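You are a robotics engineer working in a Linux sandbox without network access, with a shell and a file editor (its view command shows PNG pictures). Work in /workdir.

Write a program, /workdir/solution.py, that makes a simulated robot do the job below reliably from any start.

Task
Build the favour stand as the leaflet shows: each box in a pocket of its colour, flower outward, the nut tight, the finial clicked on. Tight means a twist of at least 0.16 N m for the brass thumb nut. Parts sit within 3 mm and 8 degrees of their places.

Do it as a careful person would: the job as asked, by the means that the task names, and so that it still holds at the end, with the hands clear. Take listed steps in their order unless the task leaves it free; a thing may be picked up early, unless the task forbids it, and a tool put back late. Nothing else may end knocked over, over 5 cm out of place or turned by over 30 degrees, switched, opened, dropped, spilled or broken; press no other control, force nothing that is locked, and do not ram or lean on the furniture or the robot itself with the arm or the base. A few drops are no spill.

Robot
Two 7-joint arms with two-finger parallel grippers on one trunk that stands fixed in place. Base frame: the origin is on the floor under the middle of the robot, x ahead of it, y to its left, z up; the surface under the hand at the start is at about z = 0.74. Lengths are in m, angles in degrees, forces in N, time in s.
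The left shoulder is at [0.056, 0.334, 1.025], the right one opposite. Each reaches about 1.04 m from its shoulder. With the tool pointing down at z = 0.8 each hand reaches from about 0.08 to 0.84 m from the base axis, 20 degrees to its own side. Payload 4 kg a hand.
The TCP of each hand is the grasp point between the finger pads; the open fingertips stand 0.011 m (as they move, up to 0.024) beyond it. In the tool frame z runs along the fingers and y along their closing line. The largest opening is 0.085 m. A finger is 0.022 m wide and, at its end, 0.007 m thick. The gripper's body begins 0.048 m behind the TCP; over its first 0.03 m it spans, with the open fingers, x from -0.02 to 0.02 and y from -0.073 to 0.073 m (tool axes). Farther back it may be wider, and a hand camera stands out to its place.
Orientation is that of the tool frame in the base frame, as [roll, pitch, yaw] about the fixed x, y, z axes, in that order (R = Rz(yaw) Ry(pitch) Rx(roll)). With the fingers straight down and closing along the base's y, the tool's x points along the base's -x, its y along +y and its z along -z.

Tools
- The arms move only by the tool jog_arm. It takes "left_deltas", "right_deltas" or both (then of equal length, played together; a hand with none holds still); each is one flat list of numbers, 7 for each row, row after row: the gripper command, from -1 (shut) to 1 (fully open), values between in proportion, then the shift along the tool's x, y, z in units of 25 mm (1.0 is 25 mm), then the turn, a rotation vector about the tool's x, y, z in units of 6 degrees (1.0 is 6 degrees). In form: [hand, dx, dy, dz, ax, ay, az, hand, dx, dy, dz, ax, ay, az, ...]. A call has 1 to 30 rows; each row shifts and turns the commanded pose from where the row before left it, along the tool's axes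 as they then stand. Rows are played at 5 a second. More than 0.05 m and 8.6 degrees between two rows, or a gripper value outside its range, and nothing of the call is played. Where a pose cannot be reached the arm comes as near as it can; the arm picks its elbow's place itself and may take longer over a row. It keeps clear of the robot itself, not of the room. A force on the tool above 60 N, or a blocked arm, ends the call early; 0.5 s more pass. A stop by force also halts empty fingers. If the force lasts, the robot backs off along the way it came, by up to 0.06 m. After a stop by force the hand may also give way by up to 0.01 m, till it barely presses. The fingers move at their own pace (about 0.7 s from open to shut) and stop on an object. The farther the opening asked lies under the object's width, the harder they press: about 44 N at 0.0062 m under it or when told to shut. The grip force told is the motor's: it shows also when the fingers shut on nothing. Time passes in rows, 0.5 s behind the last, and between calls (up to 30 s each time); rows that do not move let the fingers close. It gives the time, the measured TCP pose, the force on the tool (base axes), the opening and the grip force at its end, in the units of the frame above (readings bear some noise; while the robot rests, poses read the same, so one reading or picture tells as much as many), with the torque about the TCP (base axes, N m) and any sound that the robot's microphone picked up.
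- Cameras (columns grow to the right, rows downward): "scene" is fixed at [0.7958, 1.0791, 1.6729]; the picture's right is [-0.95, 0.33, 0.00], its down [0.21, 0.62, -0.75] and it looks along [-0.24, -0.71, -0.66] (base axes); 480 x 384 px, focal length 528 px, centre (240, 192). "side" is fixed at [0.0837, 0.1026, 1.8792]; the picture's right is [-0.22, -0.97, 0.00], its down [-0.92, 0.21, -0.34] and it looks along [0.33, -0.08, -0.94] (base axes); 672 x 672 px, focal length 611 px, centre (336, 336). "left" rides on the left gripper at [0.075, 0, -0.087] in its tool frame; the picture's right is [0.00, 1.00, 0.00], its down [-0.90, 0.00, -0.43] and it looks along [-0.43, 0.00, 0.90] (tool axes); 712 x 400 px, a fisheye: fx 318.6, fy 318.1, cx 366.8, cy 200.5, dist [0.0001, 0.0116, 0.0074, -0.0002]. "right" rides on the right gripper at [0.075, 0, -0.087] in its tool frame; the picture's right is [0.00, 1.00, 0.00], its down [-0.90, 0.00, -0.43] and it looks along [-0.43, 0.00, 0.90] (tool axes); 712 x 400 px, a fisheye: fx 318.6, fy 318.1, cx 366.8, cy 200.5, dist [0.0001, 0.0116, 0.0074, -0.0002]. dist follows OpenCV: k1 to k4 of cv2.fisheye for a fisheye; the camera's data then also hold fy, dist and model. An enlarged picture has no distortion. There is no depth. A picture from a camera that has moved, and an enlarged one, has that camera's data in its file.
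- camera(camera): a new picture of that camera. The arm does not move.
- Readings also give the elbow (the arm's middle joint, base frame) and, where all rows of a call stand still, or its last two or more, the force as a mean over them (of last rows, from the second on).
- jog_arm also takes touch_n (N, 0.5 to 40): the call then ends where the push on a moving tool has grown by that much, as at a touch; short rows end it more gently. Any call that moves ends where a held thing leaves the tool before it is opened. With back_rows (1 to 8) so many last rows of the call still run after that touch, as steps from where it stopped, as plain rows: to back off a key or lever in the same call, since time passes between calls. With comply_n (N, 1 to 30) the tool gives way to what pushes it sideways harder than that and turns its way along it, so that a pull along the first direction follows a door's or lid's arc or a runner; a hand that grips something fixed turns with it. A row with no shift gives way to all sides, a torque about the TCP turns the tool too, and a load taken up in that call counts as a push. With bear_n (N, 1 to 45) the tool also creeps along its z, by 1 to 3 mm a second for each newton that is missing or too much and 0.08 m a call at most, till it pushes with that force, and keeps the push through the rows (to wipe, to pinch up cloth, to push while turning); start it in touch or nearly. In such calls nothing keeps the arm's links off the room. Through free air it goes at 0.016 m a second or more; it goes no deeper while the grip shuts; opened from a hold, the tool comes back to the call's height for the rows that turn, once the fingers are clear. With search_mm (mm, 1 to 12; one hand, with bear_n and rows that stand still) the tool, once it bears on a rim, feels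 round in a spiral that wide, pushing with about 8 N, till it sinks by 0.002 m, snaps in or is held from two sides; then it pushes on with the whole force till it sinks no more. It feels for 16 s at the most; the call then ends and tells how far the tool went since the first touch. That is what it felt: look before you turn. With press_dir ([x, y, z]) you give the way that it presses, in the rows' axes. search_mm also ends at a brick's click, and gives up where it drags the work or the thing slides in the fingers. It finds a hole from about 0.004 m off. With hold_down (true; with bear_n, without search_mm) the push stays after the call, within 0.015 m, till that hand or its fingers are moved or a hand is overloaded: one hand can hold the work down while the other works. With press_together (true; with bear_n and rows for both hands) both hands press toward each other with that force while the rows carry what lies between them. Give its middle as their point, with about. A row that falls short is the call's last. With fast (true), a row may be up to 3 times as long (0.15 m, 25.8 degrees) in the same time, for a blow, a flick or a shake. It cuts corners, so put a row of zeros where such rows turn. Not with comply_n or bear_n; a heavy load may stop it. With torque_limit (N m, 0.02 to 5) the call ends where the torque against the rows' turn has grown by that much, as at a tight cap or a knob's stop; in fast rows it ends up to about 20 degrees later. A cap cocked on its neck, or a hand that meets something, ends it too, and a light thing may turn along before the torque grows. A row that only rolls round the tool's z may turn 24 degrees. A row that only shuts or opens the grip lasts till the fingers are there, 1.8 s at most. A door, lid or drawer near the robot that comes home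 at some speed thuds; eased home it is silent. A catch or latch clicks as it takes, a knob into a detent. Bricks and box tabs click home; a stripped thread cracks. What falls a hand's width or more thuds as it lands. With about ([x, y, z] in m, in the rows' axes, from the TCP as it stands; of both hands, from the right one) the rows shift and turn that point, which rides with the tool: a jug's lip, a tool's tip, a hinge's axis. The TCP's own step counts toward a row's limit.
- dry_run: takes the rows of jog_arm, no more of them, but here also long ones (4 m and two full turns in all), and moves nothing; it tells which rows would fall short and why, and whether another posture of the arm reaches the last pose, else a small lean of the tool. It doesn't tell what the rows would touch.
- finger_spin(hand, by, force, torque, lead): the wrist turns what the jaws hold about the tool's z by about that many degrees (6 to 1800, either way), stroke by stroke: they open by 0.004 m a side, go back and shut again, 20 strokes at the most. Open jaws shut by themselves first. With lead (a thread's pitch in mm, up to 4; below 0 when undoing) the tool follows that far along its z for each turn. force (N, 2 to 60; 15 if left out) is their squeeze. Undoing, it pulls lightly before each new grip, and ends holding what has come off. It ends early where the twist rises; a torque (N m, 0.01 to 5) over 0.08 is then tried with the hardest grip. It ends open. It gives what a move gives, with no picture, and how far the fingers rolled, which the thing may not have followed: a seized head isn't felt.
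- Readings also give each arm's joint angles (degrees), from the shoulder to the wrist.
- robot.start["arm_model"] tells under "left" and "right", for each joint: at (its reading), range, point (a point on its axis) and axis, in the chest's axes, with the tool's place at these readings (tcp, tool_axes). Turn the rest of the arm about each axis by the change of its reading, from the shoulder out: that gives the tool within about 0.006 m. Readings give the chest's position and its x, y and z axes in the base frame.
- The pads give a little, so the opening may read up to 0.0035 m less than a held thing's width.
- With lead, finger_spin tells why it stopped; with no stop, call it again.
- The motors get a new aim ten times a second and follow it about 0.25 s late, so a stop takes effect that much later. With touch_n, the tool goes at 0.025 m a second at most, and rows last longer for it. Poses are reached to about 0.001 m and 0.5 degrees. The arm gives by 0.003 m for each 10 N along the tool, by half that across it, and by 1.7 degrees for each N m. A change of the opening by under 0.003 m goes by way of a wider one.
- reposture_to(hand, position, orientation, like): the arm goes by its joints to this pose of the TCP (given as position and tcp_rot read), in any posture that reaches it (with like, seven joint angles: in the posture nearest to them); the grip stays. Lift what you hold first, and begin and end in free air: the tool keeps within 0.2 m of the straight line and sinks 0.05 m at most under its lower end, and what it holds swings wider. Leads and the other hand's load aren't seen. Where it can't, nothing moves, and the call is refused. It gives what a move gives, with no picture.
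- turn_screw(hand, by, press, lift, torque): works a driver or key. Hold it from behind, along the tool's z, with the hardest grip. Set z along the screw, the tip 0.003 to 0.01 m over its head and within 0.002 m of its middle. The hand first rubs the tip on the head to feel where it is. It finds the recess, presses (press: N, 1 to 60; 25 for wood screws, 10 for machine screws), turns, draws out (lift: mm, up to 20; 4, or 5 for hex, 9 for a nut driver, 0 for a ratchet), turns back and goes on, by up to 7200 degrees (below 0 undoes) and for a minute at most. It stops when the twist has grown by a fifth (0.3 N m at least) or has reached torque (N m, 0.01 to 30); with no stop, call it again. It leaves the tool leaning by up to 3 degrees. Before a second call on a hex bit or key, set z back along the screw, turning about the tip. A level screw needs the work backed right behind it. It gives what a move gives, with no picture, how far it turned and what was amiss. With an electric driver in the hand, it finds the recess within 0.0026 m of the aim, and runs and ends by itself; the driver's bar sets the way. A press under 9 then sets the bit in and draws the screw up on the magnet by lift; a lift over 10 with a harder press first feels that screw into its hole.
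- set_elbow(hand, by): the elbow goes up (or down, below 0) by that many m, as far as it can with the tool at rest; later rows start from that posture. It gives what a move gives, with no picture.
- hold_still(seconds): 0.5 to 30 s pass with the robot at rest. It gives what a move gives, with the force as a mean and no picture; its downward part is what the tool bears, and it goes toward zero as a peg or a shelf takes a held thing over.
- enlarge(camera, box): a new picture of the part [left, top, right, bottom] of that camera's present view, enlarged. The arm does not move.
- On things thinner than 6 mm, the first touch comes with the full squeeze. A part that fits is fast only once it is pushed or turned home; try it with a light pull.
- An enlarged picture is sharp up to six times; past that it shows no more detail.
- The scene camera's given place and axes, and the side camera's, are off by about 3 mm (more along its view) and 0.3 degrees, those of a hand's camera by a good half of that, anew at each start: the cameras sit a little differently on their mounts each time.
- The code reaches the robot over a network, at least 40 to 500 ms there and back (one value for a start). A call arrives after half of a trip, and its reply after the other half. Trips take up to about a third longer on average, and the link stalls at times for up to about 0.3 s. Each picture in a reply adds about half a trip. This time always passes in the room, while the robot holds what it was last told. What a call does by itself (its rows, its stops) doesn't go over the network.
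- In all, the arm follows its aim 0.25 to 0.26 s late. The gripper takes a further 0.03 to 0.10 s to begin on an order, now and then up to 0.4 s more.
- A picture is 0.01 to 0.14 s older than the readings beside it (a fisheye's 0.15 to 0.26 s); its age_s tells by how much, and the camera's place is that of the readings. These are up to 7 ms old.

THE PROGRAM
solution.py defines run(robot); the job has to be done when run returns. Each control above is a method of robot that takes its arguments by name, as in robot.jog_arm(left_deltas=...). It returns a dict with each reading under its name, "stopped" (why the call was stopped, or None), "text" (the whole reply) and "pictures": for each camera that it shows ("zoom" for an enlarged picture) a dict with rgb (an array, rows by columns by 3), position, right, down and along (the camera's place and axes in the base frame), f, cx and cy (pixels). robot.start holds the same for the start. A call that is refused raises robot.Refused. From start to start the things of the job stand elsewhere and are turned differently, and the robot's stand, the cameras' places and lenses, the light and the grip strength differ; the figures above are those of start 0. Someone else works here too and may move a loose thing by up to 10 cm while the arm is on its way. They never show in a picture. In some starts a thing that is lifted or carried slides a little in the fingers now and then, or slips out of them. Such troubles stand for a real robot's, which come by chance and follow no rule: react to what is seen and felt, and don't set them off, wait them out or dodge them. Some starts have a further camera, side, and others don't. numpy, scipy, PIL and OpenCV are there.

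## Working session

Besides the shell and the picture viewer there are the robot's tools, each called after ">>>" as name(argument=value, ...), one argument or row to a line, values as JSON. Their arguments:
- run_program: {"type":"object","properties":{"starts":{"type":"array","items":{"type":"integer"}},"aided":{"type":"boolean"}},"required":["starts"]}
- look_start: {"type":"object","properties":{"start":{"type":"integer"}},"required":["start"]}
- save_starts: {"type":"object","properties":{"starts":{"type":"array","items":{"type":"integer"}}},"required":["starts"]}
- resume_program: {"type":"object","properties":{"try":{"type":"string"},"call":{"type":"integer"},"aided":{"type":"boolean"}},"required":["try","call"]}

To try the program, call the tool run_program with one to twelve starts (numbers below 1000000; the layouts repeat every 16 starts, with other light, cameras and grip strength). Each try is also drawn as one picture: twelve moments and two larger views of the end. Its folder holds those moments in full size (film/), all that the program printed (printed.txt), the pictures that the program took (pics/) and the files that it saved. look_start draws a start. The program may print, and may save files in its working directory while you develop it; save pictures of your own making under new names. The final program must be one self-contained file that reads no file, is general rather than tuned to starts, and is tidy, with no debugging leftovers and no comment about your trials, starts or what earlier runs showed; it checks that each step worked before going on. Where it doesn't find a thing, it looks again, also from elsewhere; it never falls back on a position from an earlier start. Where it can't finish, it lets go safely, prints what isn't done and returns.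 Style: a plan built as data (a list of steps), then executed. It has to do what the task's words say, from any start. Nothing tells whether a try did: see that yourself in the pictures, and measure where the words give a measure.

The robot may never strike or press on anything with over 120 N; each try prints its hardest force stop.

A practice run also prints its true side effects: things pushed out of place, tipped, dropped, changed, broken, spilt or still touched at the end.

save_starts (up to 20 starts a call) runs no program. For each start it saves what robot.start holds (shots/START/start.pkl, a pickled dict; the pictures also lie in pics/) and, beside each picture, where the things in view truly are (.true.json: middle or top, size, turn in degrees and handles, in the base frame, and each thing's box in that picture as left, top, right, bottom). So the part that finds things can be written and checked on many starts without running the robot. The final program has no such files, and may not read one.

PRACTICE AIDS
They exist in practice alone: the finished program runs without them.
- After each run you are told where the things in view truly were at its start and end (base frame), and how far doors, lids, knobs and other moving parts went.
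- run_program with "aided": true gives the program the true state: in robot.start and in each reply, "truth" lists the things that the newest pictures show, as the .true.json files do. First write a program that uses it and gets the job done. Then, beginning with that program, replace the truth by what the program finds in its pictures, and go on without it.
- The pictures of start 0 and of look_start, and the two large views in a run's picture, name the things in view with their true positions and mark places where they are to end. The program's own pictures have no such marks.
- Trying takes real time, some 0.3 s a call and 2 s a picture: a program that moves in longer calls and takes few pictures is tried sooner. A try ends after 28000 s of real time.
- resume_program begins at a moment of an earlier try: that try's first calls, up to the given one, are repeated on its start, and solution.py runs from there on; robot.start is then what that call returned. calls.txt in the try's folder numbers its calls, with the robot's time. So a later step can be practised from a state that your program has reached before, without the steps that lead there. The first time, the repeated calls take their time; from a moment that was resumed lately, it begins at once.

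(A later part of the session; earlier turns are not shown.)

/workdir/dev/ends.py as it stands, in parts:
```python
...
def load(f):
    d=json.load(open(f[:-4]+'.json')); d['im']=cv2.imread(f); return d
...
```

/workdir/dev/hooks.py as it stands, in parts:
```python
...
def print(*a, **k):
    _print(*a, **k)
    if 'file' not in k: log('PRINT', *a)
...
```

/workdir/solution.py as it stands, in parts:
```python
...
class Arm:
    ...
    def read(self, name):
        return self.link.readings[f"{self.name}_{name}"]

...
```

View /workdir/runs/048_start5009/film.png

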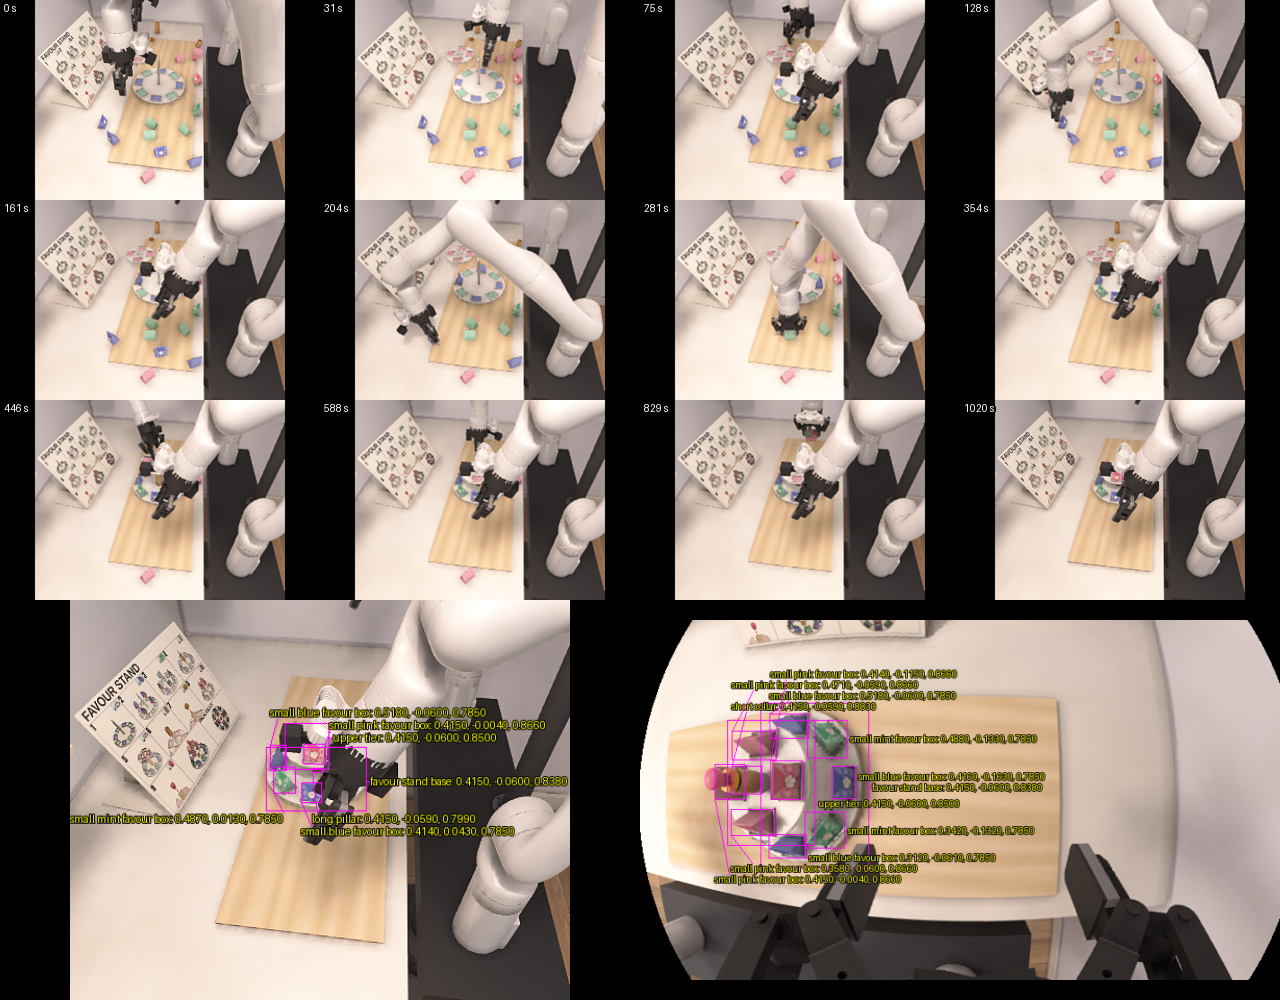

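```bash
cd /workdir && sed -n 326,347p runs/048_start5009/calls.txt; cat > tmp/s1.py <<'E'
import cv2,numpy as np,json
fs=['353_right','357_right','371_right','377_left','389_left','391_left','417_left','424_left']
ims=[]
for f in fs:
    im=cv2.imread(f'runs/048_start5009/pics/{f}.png'); im=cv2.resize(im,(620,348)); cv2.putText(im,f,(4,18),0,0.6,(0,0,255),2); ims.append(im)
    d=json.load(open(f'runs/048_start5009/pics/{f}.json')); print(f,d['position'],d['along'])
cv2.imwrite('tmp/m.png',np.vstack([np.hstack(ims[i:i+2]) for i in range(0,8,2)]))
E
dev/py tmp/s1.py
```

```text
326 837.9 s jog_arm
327 838.0 s camera
328 840.7 s reposture_to
329 843.0 s reposture_to
330 846.5 s reposture_to
331 849.5 s reposture_to
332 850.4 s jog_arm
333 850.5 s camera
334 851.8 s jog_arm
335 854.3 s jog_arm
336 855.2 s jog_arm
337 856.6 s jog_arm
338 860.8 s reposture_to
339 865.1 s reposture_to
340 866.9 s jog_arm
341 868.2 s jog_arm
342 875.4 s reposture_to
343 876.5 s jog_arm
344 876.6 s camera
345 878.7 s reposture_to
346 878.8 s camera
347 883.3 s reposture_to
353_right [0.4143, -0.243, 0.986] [0.0036, 0.7334, -0.6797]
357_right [0.2972, -0.0435, 0.9058] [-0.4492, -0.4448, -0.7749]
371_right [0.4131, 0.1255, 0.99] [0.0189, -0.7242, -0.6894]
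377_left [0.1725, -0.3794, 0.9335] [0.2902, 0.1241, -0.9488]
389_left [0.4135, 0.3767, 1.143] [-0.3505, 0.0029, -0.9365]
391_left [0.5371, 0.3572, 1.1598] [-0.0092, -0.0034, -0.9999]
417_left [0.482, 0.1842, 0.9301] [-0.3023, -0.3002, -0.9047]
424_left [0.5466, 0.0104, 1.0508] [-0.4296, 0.003, -0.903]
```

View /workdir/tmp/m.png

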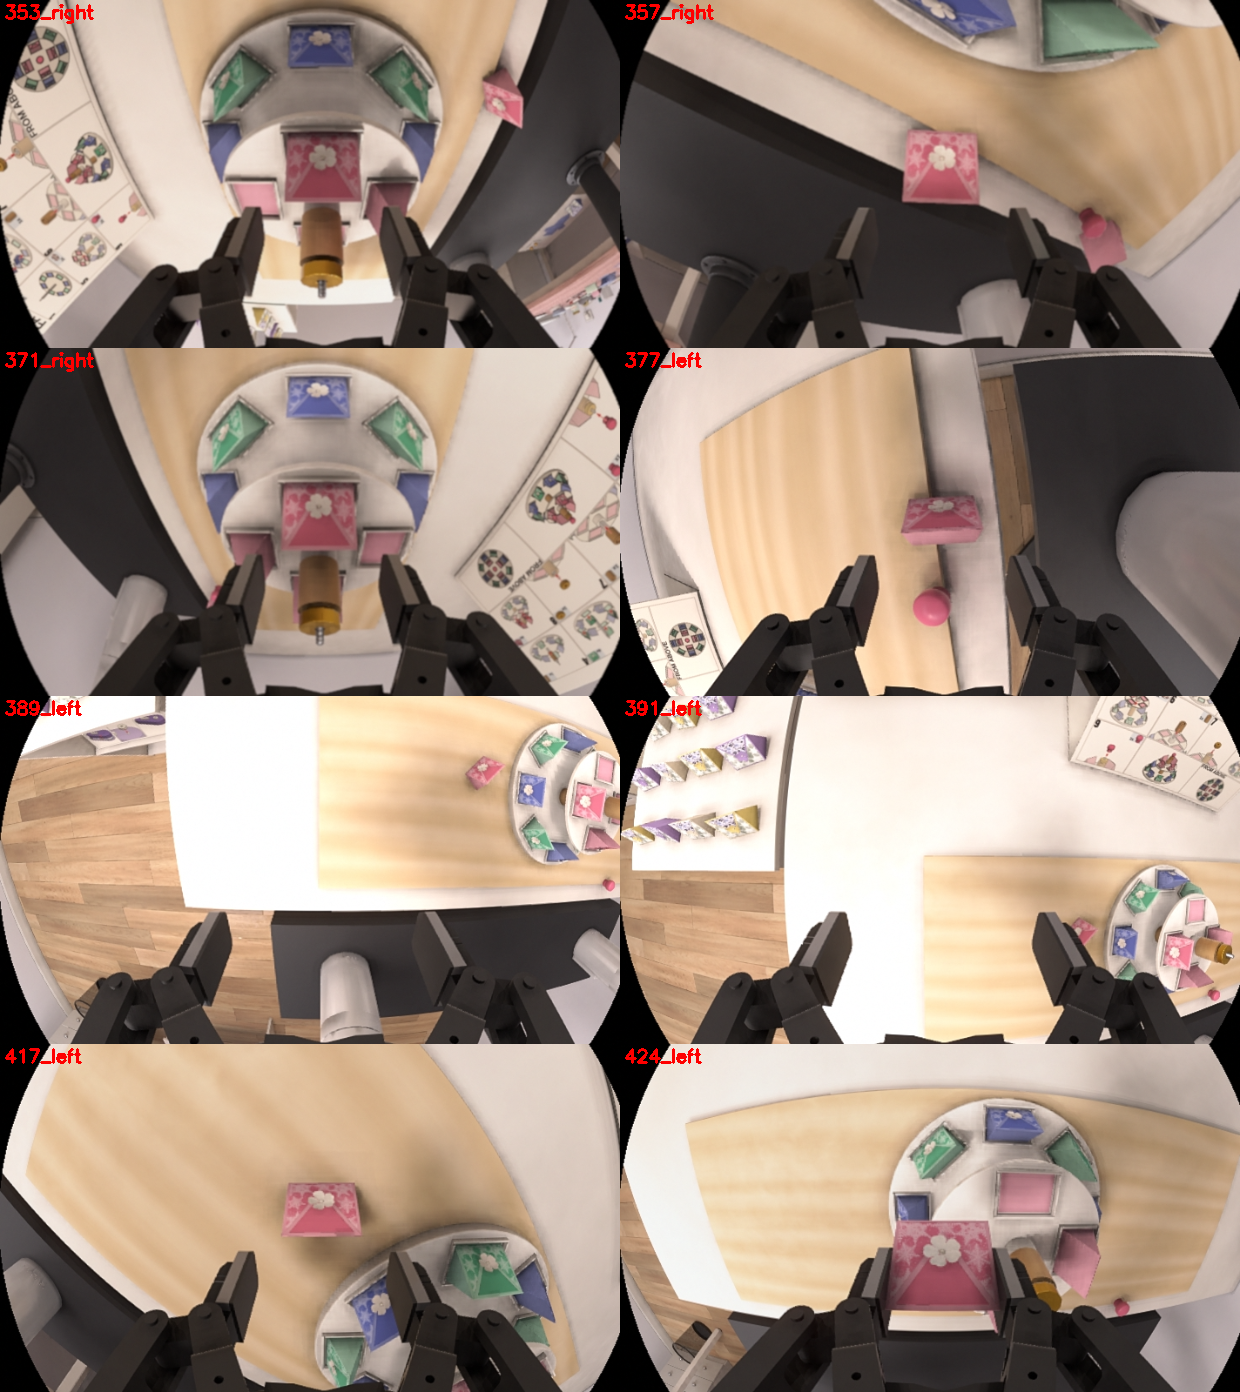

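>>> run_program(
  starts=[6000,6002,6003,6004,6005,6007,6008,6011],
)

```text
start 6000: the program ran to its end; ended at 1157 s after 510 calls; force stops 0; side effects: none; picture: runs/049_start6000/film.png
truly, at the start (base frame, m): favour stand base middle [0.602, -0.021, 0.838], turned 88.0 degrees; upper tier middle [0.56, -0.28, 0.761], turned -90.0 degrees; long pillar middle [0.766, -0.37, 0.777], turned -177.0 degrees; short collar middle [0.354, -0.361, 0.768], turned -151.0 degrees; small blue favour box middle [0.501, 0.352, 0.771], turned 40.0 degrees; small mint favour box middle [0.326, 0.378, 0.769], turned 69.0 degrees; small blue favour box middle [0.496, 0.456, 0.767], turned 71.0 degrees; small mint favour box middle [0.496, 0.198, 0.771], turned 66.0 degrees; small blue favour box middle [0.346, 0.279, 0.771], turned -34.0 degrees; small mint favour box middle [0.426, 0.459, 0.767], turned -123.0 degrees; small blue favour box middle [0.745, 0.276, 0.763], turned -27.0 degrees; small mint favour box middle [0.621, 0.486, 0.763], turned -6.0 degrees; small pink favour box middle [0.337, 0.143, 0.771], turned 140.0 degrees; small pink favour box middle [0.419, 0.054, 0.771], turned 46.0 degrees; small pink favour box middle [0.312, -0.195, 0.767], turned -80.0 degrees; small pink favour box middle [0.584, -0.531, 0.763], turned -135.0 degrees
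truly, at the end (base frame, m): favour stand base middle [0.602, -0.021, 0.838], turned 88.0 degrees; upper tier middle [0.602, -0.021, 0.85], turned -92.0 degrees; long pillar middle [0.602, -0.022, 0.799], turned -147.0 degrees; short collar middle [0.603, -0.021, 0.883], turned 174.0 degrees; small blue favour box middle [0.705, -0.025, 0.785], turned 88.0 degrees; small mint favour box middle [0.531, 0.054, 0.785], turned -137.0 degrees; small blue favour box middle [0.599, -0.124, 0.785], turned -2.0 degrees; small mint favour box middle [0.672, -0.096, 0.785], turned 43.0 degrees; small blue favour box middle [0.606, 0.082, 0.785], turned 178.0 degrees; small mint favour box middle [0.678, 0.049, 0.785], turned 132.0 degrees; small blue favour box middle [0.499, -0.016, 0.785], turned -92.0 degrees; small mint favour box middle [0.527, -0.091, 0.785], turned -47.0 degrees; small pink favour box middle [0.605, 0.034, 0.866], turned 178.0 degrees; small pink favour box middle [0.658, -0.023, 0.866], turned 88.0 degrees; small pink favour box middle [0.546, -0.018, 0.866], turned -92.0 degrees; small pink favour box middle [0.601, -0.077, 0.866], turned -2.0 degrees
Looking again: the blue box has left the fingers.
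Looking again: the nut has left the fingers.
The nut holds a twist of 0.27 N m.
Looking again: the pink box has left the fingers.
The favour stand is built.

start 6002: the program ran to its end; ended at 1263 s after 483 calls; force stops 0; side effects: none; picture: runs/049_start6002/film.png
truly, at the start (base frame, m): favour stand base middle [0.465, 0.04, 0.838], turned -90.0 degrees; upper tier middle [0.621, -0.242, 0.76], turned 158.0 degrees; long pillar middle [0.337, -0.329, 0.785], turned 166.0 degrees; short collar middle [0.434, -0.38, 0.768], turned -155.0 degrees; small blue favour box middle [0.426, 0.354, 0.771], turned 67.0 degrees; small mint favour box middle [0.41, 0.522, 0.763], turned 160.0 degrees; small blue favour box middle [0.596, 0.522, 0.763], turned 76.0 degrees; small mint favour box middle [0.321, 0.385, 0.771], turned -10.0 degrees; small blue favour box middle [0.563, 0.445, 0.771], turned 49.0 degrees; small mint favour box middle [0.335, 0.479, 0.771], turned -43.0 degrees; small blue favour box middle [0.529, 0.298, 0.771], turned 91.0 degrees; small mint favour box middle [0.264, 0.275, 0.768], turned 130.0 degrees; small pink favour box middle [0.275, -0.01, 0.769], turned 154.0 degrees; small pink favour box middle [0.647, -0.079, 0.763], turned -2.0 degrees; small pink favour box middle [0.497, -0.462, 0.763], turned 146.0 degrees; small pink favour box middle [0.351, -0.169, 0.771], turned -68.0 degrees
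truly, at the end (base frame, m): favour stand base middle [0.465, 0.04, 0.838], turned -90.0 degrees; upper tier middle [0.465, 0.04, 0.85], turned 180.0 degrees; long pillar middle [0.465, 0.04, 0.799], turned 159.0 degrees; short collar middle [0.465, 0.04, 0.883], turned 148.0 degrees; small blue favour box middle [0.465, -0.063, 0.785], turned 0.0 degrees; small mint favour box middle [0.392, 0.113, 0.785], turned -135.0 degrees; small blue favour box middle [0.362, 0.04, 0.785], turned -90.0 degrees; small mint favour box middle [0.538, -0.033, 0.785], turned 45.0 degrees; small blue favour box middle [0.568, 0.04, 0.785], turned 90.0 degrees; small mint favour box middle [0.393, -0.033, 0.785], turned -45.0 degrees; small blue favour box middle [0.466, 0.142, 0.785], turned -180.0 degrees; small mint favour box middle [0.538, 0.113, 0.785], turned 135.0 degrees; small pink favour box middle [0.465, -0.015, 0.866], turned 0.0 degrees; small pink favour box middle [0.522, 0.041, 0.866], turned 89.0 degrees; small pink favour box middle [0.409, 0.041, 0.866], turned -90.0 degrees; small pink favour box middle [0.465, 0.096, 0.866], turned -180.0 degrees
Looking again: the mint box is not where it was.
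Looking again: the mint box has left the fingers.
Looking again: the upper tier has left the fingers.
The nut holds a twist of 0.43 N m.
The favour stand is built.

start 6003: the program ran to its end; ended at 1188 s after 474 calls; force stops 0; side effects: none; picture: runs/049_start6003/film.png
truly, at the start (base frame, m): favour stand base middle [0.515, -0.06, 0.838], turned -90.0 degrees; upper tier middle [0.56, -0.33, 0.761], turned -90.0 degrees; long pillar middle [0.46, -0.491, 0.785], turned 75.0 degrees; short collar middle [0.728, -0.221, 0.76], turned 37.0 degrees; small blue favour box middle [0.654, 0.283, 0.771], turned 110.0 degrees; small mint favour box middle [0.362, 0.162, 0.771], turned 163.0 degrees; small blue favour box middle [0.515, 0.269, 0.771], turned -154.0 degrees; small mint favour box middle [0.408, 0.24, 0.771], turned -172.0 degrees; small blue favour box middle [0.307, 0.069, 0.763], turned 89.0 degrees; small mint favour box middle [0.638, 0.217, 0.771], turned -20.0 degrees; small blue favour box middle [0.583, 0.288, 0.771], turned 159.0 degrees; small mint favour box middle [0.35, 0.312, 0.771], turned -32.0 degrees; small pink favour box middle [0.347, 0.397, 0.767], turned 180.0 degrees; small pink favour box middle [0.342, -0.18, 0.771], turned -154.0 degrees; small pink favour box middle [0.51, -0.58, 0.763], turned 133.0 degrees; small pink favour box middle [0.438, -0.398, 0.771], turned -97.0 degrees
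truly, at the end (base frame, m): favour stand base middle [0.515, -0.06, 0.838], turned -90.0 degrees; upper tier middle [0.515, -0.06, 0.85], turned 0.0 degrees; long pillar middle [0.515, -0.06, 0.799], turned 138.0 degrees; short collar middle [0.515, -0.06, 0.883], turned -12.0 degrees; small blue favour box middle [0.618, -0.059, 0.785], turned 90.0 degrees; small mint favour box middle [0.588, -0.133, 0.785], turned 45.0 degrees; small blue favour box middle [0.516, 0.044, 0.785], turned 180.0 degrees; small mint favour box middle [0.587, 0.013, 0.785], turned 135.0 degrees; small blue favour box middle [0.516, -0.164, 0.785], turned 0.0 degrees; small mint favour box middle [0.443, -0.134, 0.785], turned -45.0 degrees; small blue favour box middle [0.413, -0.061, 0.785], turned -90.0 degrees; small mint favour box middle [0.444, 0.013, 0.785], turned -135.0 degrees; small pink favour box middle [0.46, -0.06, 0.866], turned -90.0 degrees; small pink favour box middle [0.515, -0.116, 0.866], turned 0.0 degrees; small pink favour box middle [0.515, -0.004, 0.866], turned 180.0 degrees; small pink favour box middle [0.571, -0.06, 0.866], turned 89.0 degrees
Looking again: the mint box has left the fingers.
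The nut holds a twist of 0.29 N m.
Looking again: the pink box has left the fingers.
The favour stand is built.

start 6004: the program ran to its end; ended at 900 s after 395 calls; force stops 0; side effects: none; picture: runs/049_start6004/film.png
truly, at the start (base frame, m): favour stand base middle [0.415, -0.06, 0.838], turned -90.0 degrees; upper tier middle [0.541, -0.306, 0.761], turned 179.0 degrees; long pillar middle [0.582, -0.552, 0.777], turned 155.0 degrees; short collar middle [0.309, -0.267, 0.768], turned 11.0 degrees; small blue favour box middle [0.236, 0.28, 0.771], turned 173.0 degrees; small mint favour box middle [0.541, 0.33, 0.771], turned 37.0 degrees; small blue favour box middle [0.611, 0.04, 0.763], turned 35.0 degrees; small mint favour box middle [0.347, 0.342, 0.771], turned 79.0 degrees; small blue favour box middle [0.544, 0.178, 0.771], turned 84.0 degrees; small mint favour box middle [0.282, 0.396, 0.768], turned 113.0 degrees; small blue favour box middle [0.463, 0.32, 0.771], turned -6.0 degrees; small mint favour box middle [0.236, 0.082, 0.771], turned 39.0 degrees; small pink favour box middle [0.263, 0.169, 0.771], turned -127.0 degrees; small pink favour box middle [0.395, -0.357, 0.771], turned -127.0 degrees; small pink favour box middle [0.223, -0.031, 0.768], turned -76.0 degrees; small pink favour box middle [0.432, -0.587, 0.763], turned 179.0 degrees
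truly, at the end (base frame, m): favour stand base middle [0.415, -0.06, 0.838], turned -90.0 degrees; upper tier middle [0.415, -0.06, 0.85], turned 179.0 degrees; long pillar middle [0.415, -0.06, 0.799], turned -102.0 degrees; short collar middle [0.415, -0.06, 0.883], turned -27.0 degrees; small blue favour box middle [0.415, -0.163, 0.785], turned 0.0 degrees; small mint favour box middle [0.488, -0.133, 0.785], turned 45.0 degrees; small blue favour box middle [0.414, 0.044, 0.785], turned 180.0 degrees; small mint favour box middle [0.341, 0.013, 0.785], turned -135.0 degrees; small blue favour box middle [0.518, -0.06, 0.785], turned 90.0 degrees; small mint favour box middle [0.343, -0.132, 0.785], turned -45.0 degrees; small blue favour box middle [0.312, -0.06, 0.785], turned -90.0 degrees; small mint favour box middle [0.488, 0.013, 0.785], turned 135.0 degrees; small pink favour box middle [0.415, -0.116, 0.866], turned -1.0 degrees; small pink favour box middle [0.416, -0.004, 0.866], turned 180.0 degrees; small pink favour box middle [0.36, -0.06, 0.866], turned -91.0 degrees; small pink favour box middle [0.472, -0.06, 0.866], turned 89.0 degrees
The nut holds a twist of 0.46 N m.
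The favour stand is built.

start 6005: the program ran to its end; ended at 1259 s after 532 calls; force stops 0; side effects: none; picture: runs/049_start6005/film.png
truly, at the start (base frame, m): favour stand base middle [0.65, 0.043, 0.838], turned 15.0 degrees; upper tier middle [0.61, -0.23, 0.761], turned -90.0 degrees; long pillar middle [0.743, -0.313, 0.777], turned -104.0 degrees; short collar middle [0.615, -0.376, 0.768], turned -2.0 degrees; small blue favour box middle [0.68, 0.487, 0.77], turned 42.0 degrees; small mint favour box middle [0.622, 0.273, 0.771], turned -113.0 degrees; small blue favour box middle [0.763, 0.276, 0.763], turned 170.0 degrees; small mint favour box middle [0.371, 0.184, 0.767], turned -89.0 degrees; small blue favour box middle [0.522, 0.495, 0.768], turned 105.0 degrees; small mint favour box middle [0.367, 0.425, 0.767], turned 95.0 degrees; small blue favour box middle [0.611, 0.395, 0.771], turned -113.0 degrees; small mint favour box middle [0.7, 0.373, 0.771], turned -117.0 degrees; small pink favour box middle [0.392, -0.01, 0.771], turned -84.0 degrees; small pink favour box middle [0.497, -0.361, 0.771], turned 64.0 degrees; small pink favour box middle [0.436, -0.145, 0.771], turned 19.0 degrees; small pink favour box middle [0.362, -0.229, 0.767], turned -99.0 degrees
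truly, at the end (base frame, m): favour stand base middle [0.65, 0.043, 0.838], turned 15.0 degrees; upper tier middle [0.65, 0.043, 0.85], turned -76.0 degrees; long pillar middle [0.65, 0.043, 0.799], turned -61.0 degrees; short collar middle [0.65, 0.042, 0.883], turned 109.0 degrees; small blue favour box middle [0.624, 0.142, 0.785], turned -165.0 degrees; small mint favour box middle [0.739, -0.008, 0.785], turned 60.0 degrees; small blue favour box middle [0.55, 0.018, 0.785], turned -75.0 degrees; small mint favour box middle [0.562, 0.095, 0.785], turned -120.0 degrees; small blue favour box middle [0.75, 0.069, 0.785], turned 105.0 degrees; small mint favour box middle [0.702, 0.132, 0.785], turned 150.0 degrees; small blue favour box middle [0.677, -0.056, 0.785], turned 14.0 degrees; small mint favour box middle [0.597, -0.045, 0.785], turned -30.0 degrees; small pink favour box middle [0.637, 0.097, 0.866], turned -165.0 degrees; small pink favour box middle [0.665, -0.011, 0.866], turned 15.0 degrees; small pink favour box middle [0.705, 0.058, 0.866], turned 104.0 degrees; small pink favour box middle [0.596, 0.029, 0.866], turned -76.0 degrees
Looking again: the blue box did not go in.
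Looking again: the blue box is not where it was.
Looking again: the blue box has left the fingers.
The nut holds a twist of 0.29 N m.
The favour stand is built.

start 6007: the program ran to its end; ended at 1294 s after 481 calls; force stops 0; side effects: none; picture: runs/049_start6007/film.png
truly, at the start (base frame, m): favour stand base middle [0.465, -0.06, 0.838], turned -90.0 degrees; upper tier middle [0.51, -0.33, 0.761], turned -90.0 degrees; long pillar middle [0.382, -0.258, 0.785], turned 123.0 degrees; short collar middle [0.634, -0.512, 0.755], turned -120.0 degrees; small blue favour box middle [0.486, 0.429, 0.763], turned 100.0 degrees; small mint favour box middle [0.683, -0.117, 0.763], turned -171.0 degrees; small blue favour box middle [0.456, 0.326, 0.771], turned 86.0 degrees; small mint favour box middle [0.346, 0.428, 0.763], turned 143.0 degrees; small blue favour box middle [0.621, 0.135, 0.768], turned -31.0 degrees; small mint favour box middle [0.546, 0.353, 0.771], turned 55.0 degrees; small blue favour box middle [0.292, -0.089, 0.771], turned 122.0 degrees; small mint favour box middle [0.363, 0.158, 0.771], turned -42.0 degrees; small pink favour box middle [0.557, 0.235, 0.771], turned -44.0 degrees; small pink favour box middle [0.382, -0.583, 0.763], turned 110.0 degrees; small pink favour box middle [0.267, -0.202, 0.768], turned 54.0 degrees; small pink favour box middle [0.394, -0.41, 0.771], turned 94.0 degrees
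truly, at the end (base frame, m): favour stand base middle [0.465, -0.06, 0.838], turned -90.0 degrees; upper tier middle [0.466, -0.06, 0.85], turned -90.0 degrees; long pillar middle [0.465, -0.059, 0.799], turned 114.0 degrees; short collar middle [0.465, -0.061, 0.883], turned -75.0 degrees; small blue favour box middle [0.466, -0.163, 0.785], turned 0.0 degrees; small mint favour box middle [0.538, -0.132, 0.785], turned 45.0 degrees; small blue favour box middle [0.465, 0.043, 0.785], turned -180.0 degrees; small mint favour box middle [0.393, -0.133, 0.785], turned -45.0 degrees; small blue favour box middle [0.362, -0.06, 0.785], turned -90.0 degrees; small mint favour box middle [0.537, 0.014, 0.785], turned 135.0 degrees; small blue favour box middle [0.568, -0.061, 0.785], turned 90.0 degrees; small mint favour box middle [0.392, 0.014, 0.785], turned -135.0 degrees; small pink favour box middle [0.466, -0.003, 0.866], turned 180.0 degrees; small pink favour box middle [0.522, -0.06, 0.866], turned 89.0 degrees; small pink favour box middle [0.41, -0.06, 0.866], turned -90.0 degrees; small pink favour box middle [0.465, -0.116, 0.866], turned 0.0 degrees
Looking again: the blue box has left the fingers.
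Looking again: the mint box is not where it was.
The nut holds a twist of 0.48 N m.
The favour stand is built.

start 6008: the program ran to its end; ended at 998 s after 432 calls; force stops 0; side effects: none; picture: runs/049_start6008/film.png
truly, at the start (base frame, m): favour stand base middle [0.657, -0.096, 0.838], turned 85.0 degrees; upper tier middle [0.593, -0.369, 0.761], turned -90.0 degrees; long pillar middle [0.383, -0.609, 0.777], turned 42.0 degrees; short collar middle [0.434, -0.488, 0.768], turned 20.0 degrees; small blue favour box middle [0.651, 0.103, 0.771], turned -144.0 degrees; small mint favour box middle [0.597, 0.212, 0.771], turned -177.0 degrees; small blue favour box middle [0.713, 0.255, 0.77], turned -118.0 degrees; small mint favour box middle [0.39, 0.003, 0.771], turned 145.0 degrees; small blue favour box middle [0.569, 0.32, 0.771], turned -70.0 degrees; small mint favour box middle [0.585, 0.396, 0.763], turned -105.0 degrees; small blue favour box middle [0.492, 0.149, 0.771], turned -39.0 degrees; small mint favour box middle [0.403, 0.2, 0.771], turned -21.0 degrees; small pink favour box middle [0.376, -0.08, 0.769], turned 105.0 degrees; small pink favour box middle [0.801, -0.468, 0.763], turned -110.0 degrees; small pink favour box middle [0.64, -0.541, 0.771], turned -100.0 degrees; small pink favour box middle [0.486, -0.573, 0.767], turned -147.0 degrees
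truly, at the end (base frame, m): favour stand base middle [0.657, -0.096, 0.838], turned 85.0 degrees; upper tier middle [0.657, -0.096, 0.85], turned -96.0 degrees; long pillar middle [0.656, -0.096, 0.799], turned 107.0 degrees; short collar middle [0.657, -0.096, 0.883], turned 20.0 degrees; small blue favour box middle [0.555, -0.086, 0.785], turned -95.0 degrees; small mint favour box middle [0.591, -0.018, 0.785], turned -140.0 degrees; small blue favour box middle [0.666, 0.006, 0.785], turned 175.0 degrees; small mint favour box middle [0.736, -0.03, 0.785], turned 130.0 degrees; small blue favour box middle [0.648, -0.199, 0.785], turned -5.0 degrees; small mint favour box middle [0.578, -0.162, 0.785], turned -50.0 degrees; small blue favour box middle [0.759, -0.105, 0.785], turned 85.0 degrees; small mint favour box middle [0.723, -0.174, 0.785], turned 40.0 degrees; small pink favour box middle [0.652, -0.15, 0.866], turned -6.0 degrees; small pink favour box middle [0.601, -0.089, 0.866], turned -96.0 degrees; small pink favour box middle [0.713, -0.1, 0.866], turned 85.0 degrees; small pink favour box middle [0.662, -0.039, 0.866], turned 174.0 degrees
Looking again: the blue box is not where it was.
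The nut holds a twist of 0.46 N m.
The favour stand is built.

start 6011: the program ran to its end; ended at 1011 s after 493 calls; force stops 0; side effects: none; picture: runs/049_start6011/film.png
truly, at the start (base frame, m): favour stand base middle [0.587, -0.158, 0.838], turned -10.0 degrees; upper tier middle [0.56, -0.43, 0.761], turned -90.0 degrees; long pillar middle [0.73, -0.557, 0.777], turned -64.0 degrees; short collar middle [0.305, -0.517, 0.76], turned 38.0 degrees; small blue favour box middle [0.65, 0.174, 0.771], turned 111.0 degrees; small mint favour box middle [0.635, 0.295, 0.768], turned 148.0 degrees; small blue favour box middle [0.342, -0.079, 0.771], turned 113.0 degrees; small mint favour box middle [0.38, 0.123, 0.771], turned -148.0 degrees; small blue favour box middle [0.376, 0.301, 0.768], turned -138.0 degrees; small mint favour box middle [0.339, 0.191, 0.771], turned -63.0 degrees; small blue favour box middle [0.52, 0.065, 0.771], turned 175.0 degrees; small mint favour box middle [0.454, 0.347, 0.763], turned -40.0 degrees; small pink favour box middle [0.525, 0.138, 0.771], turned 5.0 degrees; small pink favour box middle [0.733, -0.346, 0.763], turned 175.0 degrees; small pink favour box middle [0.525, -0.619, 0.768], turned -105.0 degrees; small pink favour box middle [0.38, -0.399, 0.771], turned 27.0 degrees
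truly, at the end (base frame, m): favour stand base middle [0.587, -0.158, 0.838], turned -10.0 degrees; upper tier middle [0.587, -0.157, 0.85], turned -100.0 degrees; long pillar middle [0.586, -0.157, 0.799], turned -9.0 degrees; short collar middle [0.587, -0.157, 0.883], turned 67.0 degrees; small blue favour box middle [0.486, -0.14, 0.785], turned -100.0 degrees; small mint favour box middle [0.646, -0.243, 0.785], turned 35.0 degrees; small blue favour box middle [0.569, -0.259, 0.785], turned -10.0 degrees; small mint favour box middle [0.672, -0.098, 0.785], turned 125.0 degrees; small blue favour box middle [0.606, -0.057, 0.785], turned 170.0 degrees; small mint favour box middle [0.528, -0.074, 0.785], turned -145.0 degrees; small blue favour box middle [0.689, -0.175, 0.785], turned 80.0 degrees; small mint favour box middle [0.502, -0.216, 0.785], turned -55.0 degrees; small pink favour box middle [0.532, -0.147, 0.866], turned -100.0 degrees; small pink favour box middle [0.596, -0.102, 0.866], turned 170.0 degrees; small pink favour box middle [0.578, -0.212, 0.866], turned -10.0 degrees; small pink favour box middle [0.642, -0.166, 0.866], turned 80.0 degrees
The nut holds a twist of 0.29 N m.
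The favour stand is built.
```

```bash
cd /workdir && dev/py dev/ends.py 049_start6000 049_start6002 049_start6003 049_start6004 && cp tmp/m.png tmp/m1.png && dev/py dev/ends.py 049_start6005 049_start6007 049_start6008 049_start6011 && cp tmp/m.png tmp/m2.png; cmp solution.py runs/049_start6011/solution.py && cmp solution.py runs/047_start4007/solution.py && cmp solution.py runs/048_start5001/solution.py && echo same
```

```text
same
```

View /workdir/tmp/m1.png

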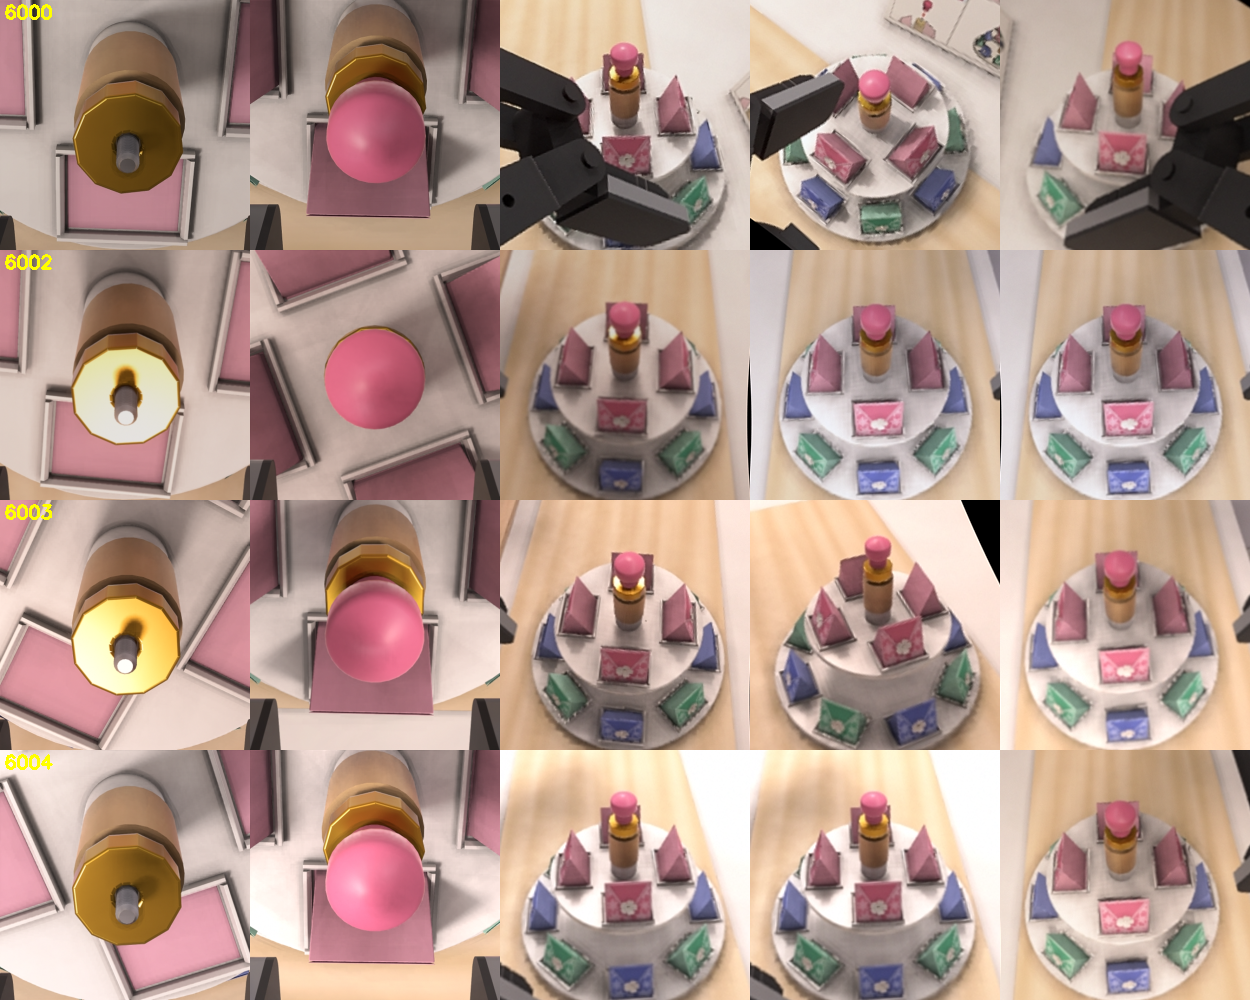

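View /workdir/tmp/m2.png

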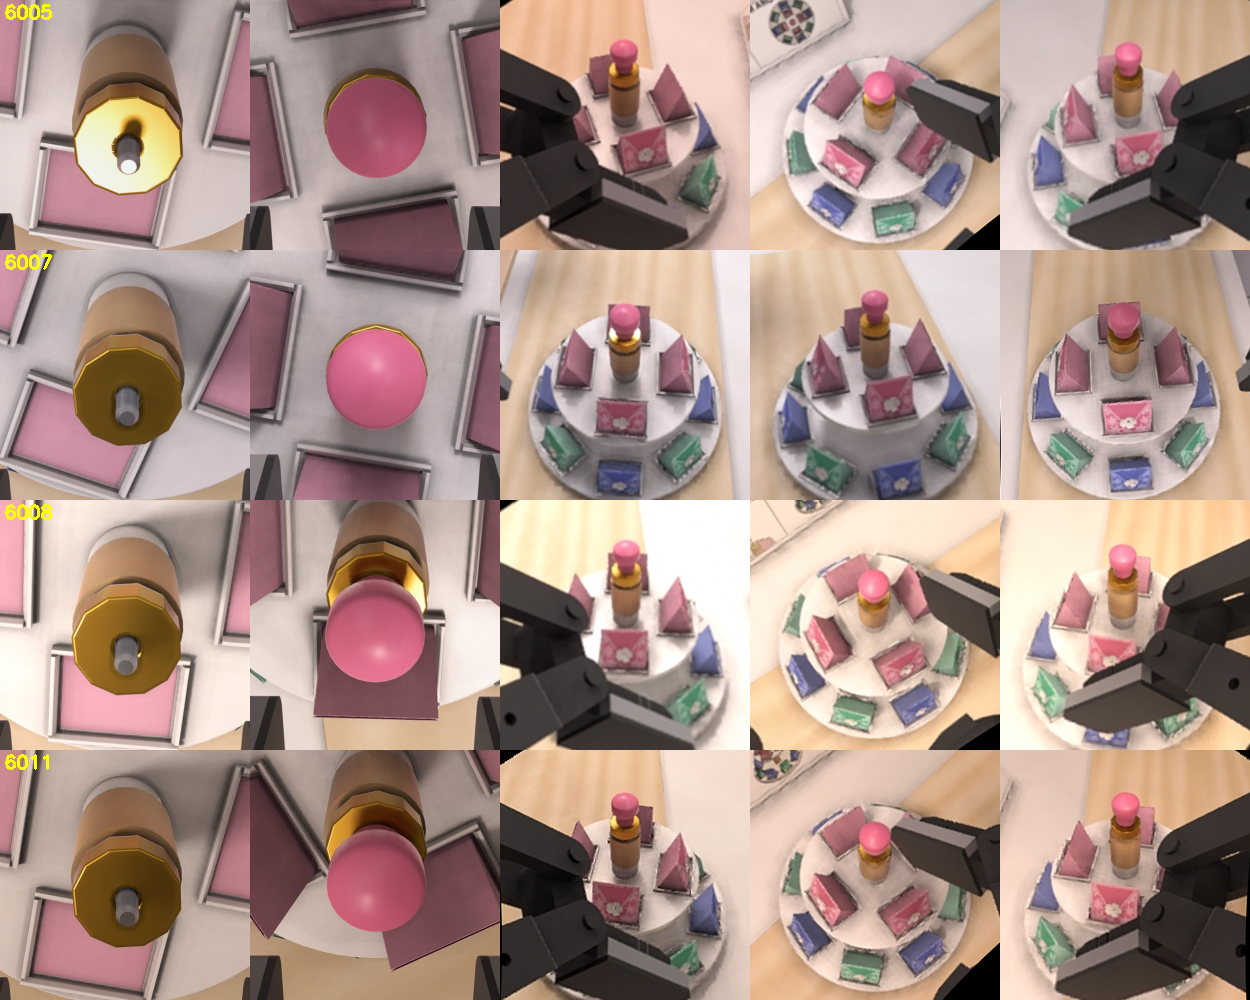

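```bash
cd /workdir && F=$(ls runs/04[789]_start*/printed.txt); echo "$F" | wc -l; cat $F | sort | uniq -c | sort -rn; for p in "left the fingers" "not where it was" "did not go in" "no free way"; do echo "$p: $(cat $F | grep -c "$p") times in $(grep -l "$p" $F | wc -l) tries"; done; python -c "import ast;ast.parse(open('solution.py').read());print('parses')"; tail -22 solution.py
```

```text
22
     22 The favour stand is built.
      5 Looking again: the blue box is not where it was.
      5 Looking again: the blue box has left the fingers.
      3 The nut holds a twist of 0.46 N m.
      3 The nut holds a twist of 0.29 N m.
      3 The nut holds a twist of 0.26 N m.
      3 Looking again: the pink box has left the fingers.
      3 Looking again: the mint box is not where it was.
      3 Looking again: the mint box has left the fingers.
      2 The nut holds a twist of 0.48 N m.
      2 The nut holds a twist of 0.39 N m.
      2 The nut holds a twist of 0.38 N m.
      2 The nut holds a twist of 0.27 N m.
      2 Looking again: the pink box did not go in.
      1 The nut holds a twist of 0.44 N m.
      1 The nut holds a twist of 0.43 N m.
      1 The nut holds a twist of 0.42 N m.
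      1 The nut holds a twist of 0.37 N m.
      1 The nut holds a twist of 0.28 N m.
      1 Looking again: the upper tier has left the fingers.
      1 Looking again: the nut has left the fingers.
      1 Looking again: the mint box did not go in.
      1 Looking again: the left arm has no free way.
      1 Looking again: the blue box did not go in.
left the fingers: 13 times in 8 tries
not where it was: 8 times in 8 tries
did not go in: 4 times in 4 tries
no free way: 1 times in 1 tries
parses
PATIENCE = 6  # so many surprises in a row, with nothing gained between them, end the job


def run(robot):
    """Works through the plan. After a surprise it starts over; steps that are done pass at once."""
    job, done, progress, setbacks = Job(robot), set(), 0, 0
    while setbacks < PATIENCE:
        try:
            if setbacks:
                job.recover()
            for step in PLAN:
                done.discard(step.words)
                step.action(job, *step.arguments)
                done.add(step.words)
            print("The favour stand is built.")
            return
        except Surprise as surprise:
            print(f"Looking again: {surprise}.")
            setbacks = 1 if job.progress > progress else setbacks + 1
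            progress = max(progress, job.progress)
    job.give_up()
    print("Not done: " + "; ".join(step.words for step in PLAN if step.words not in done) + ".")
```

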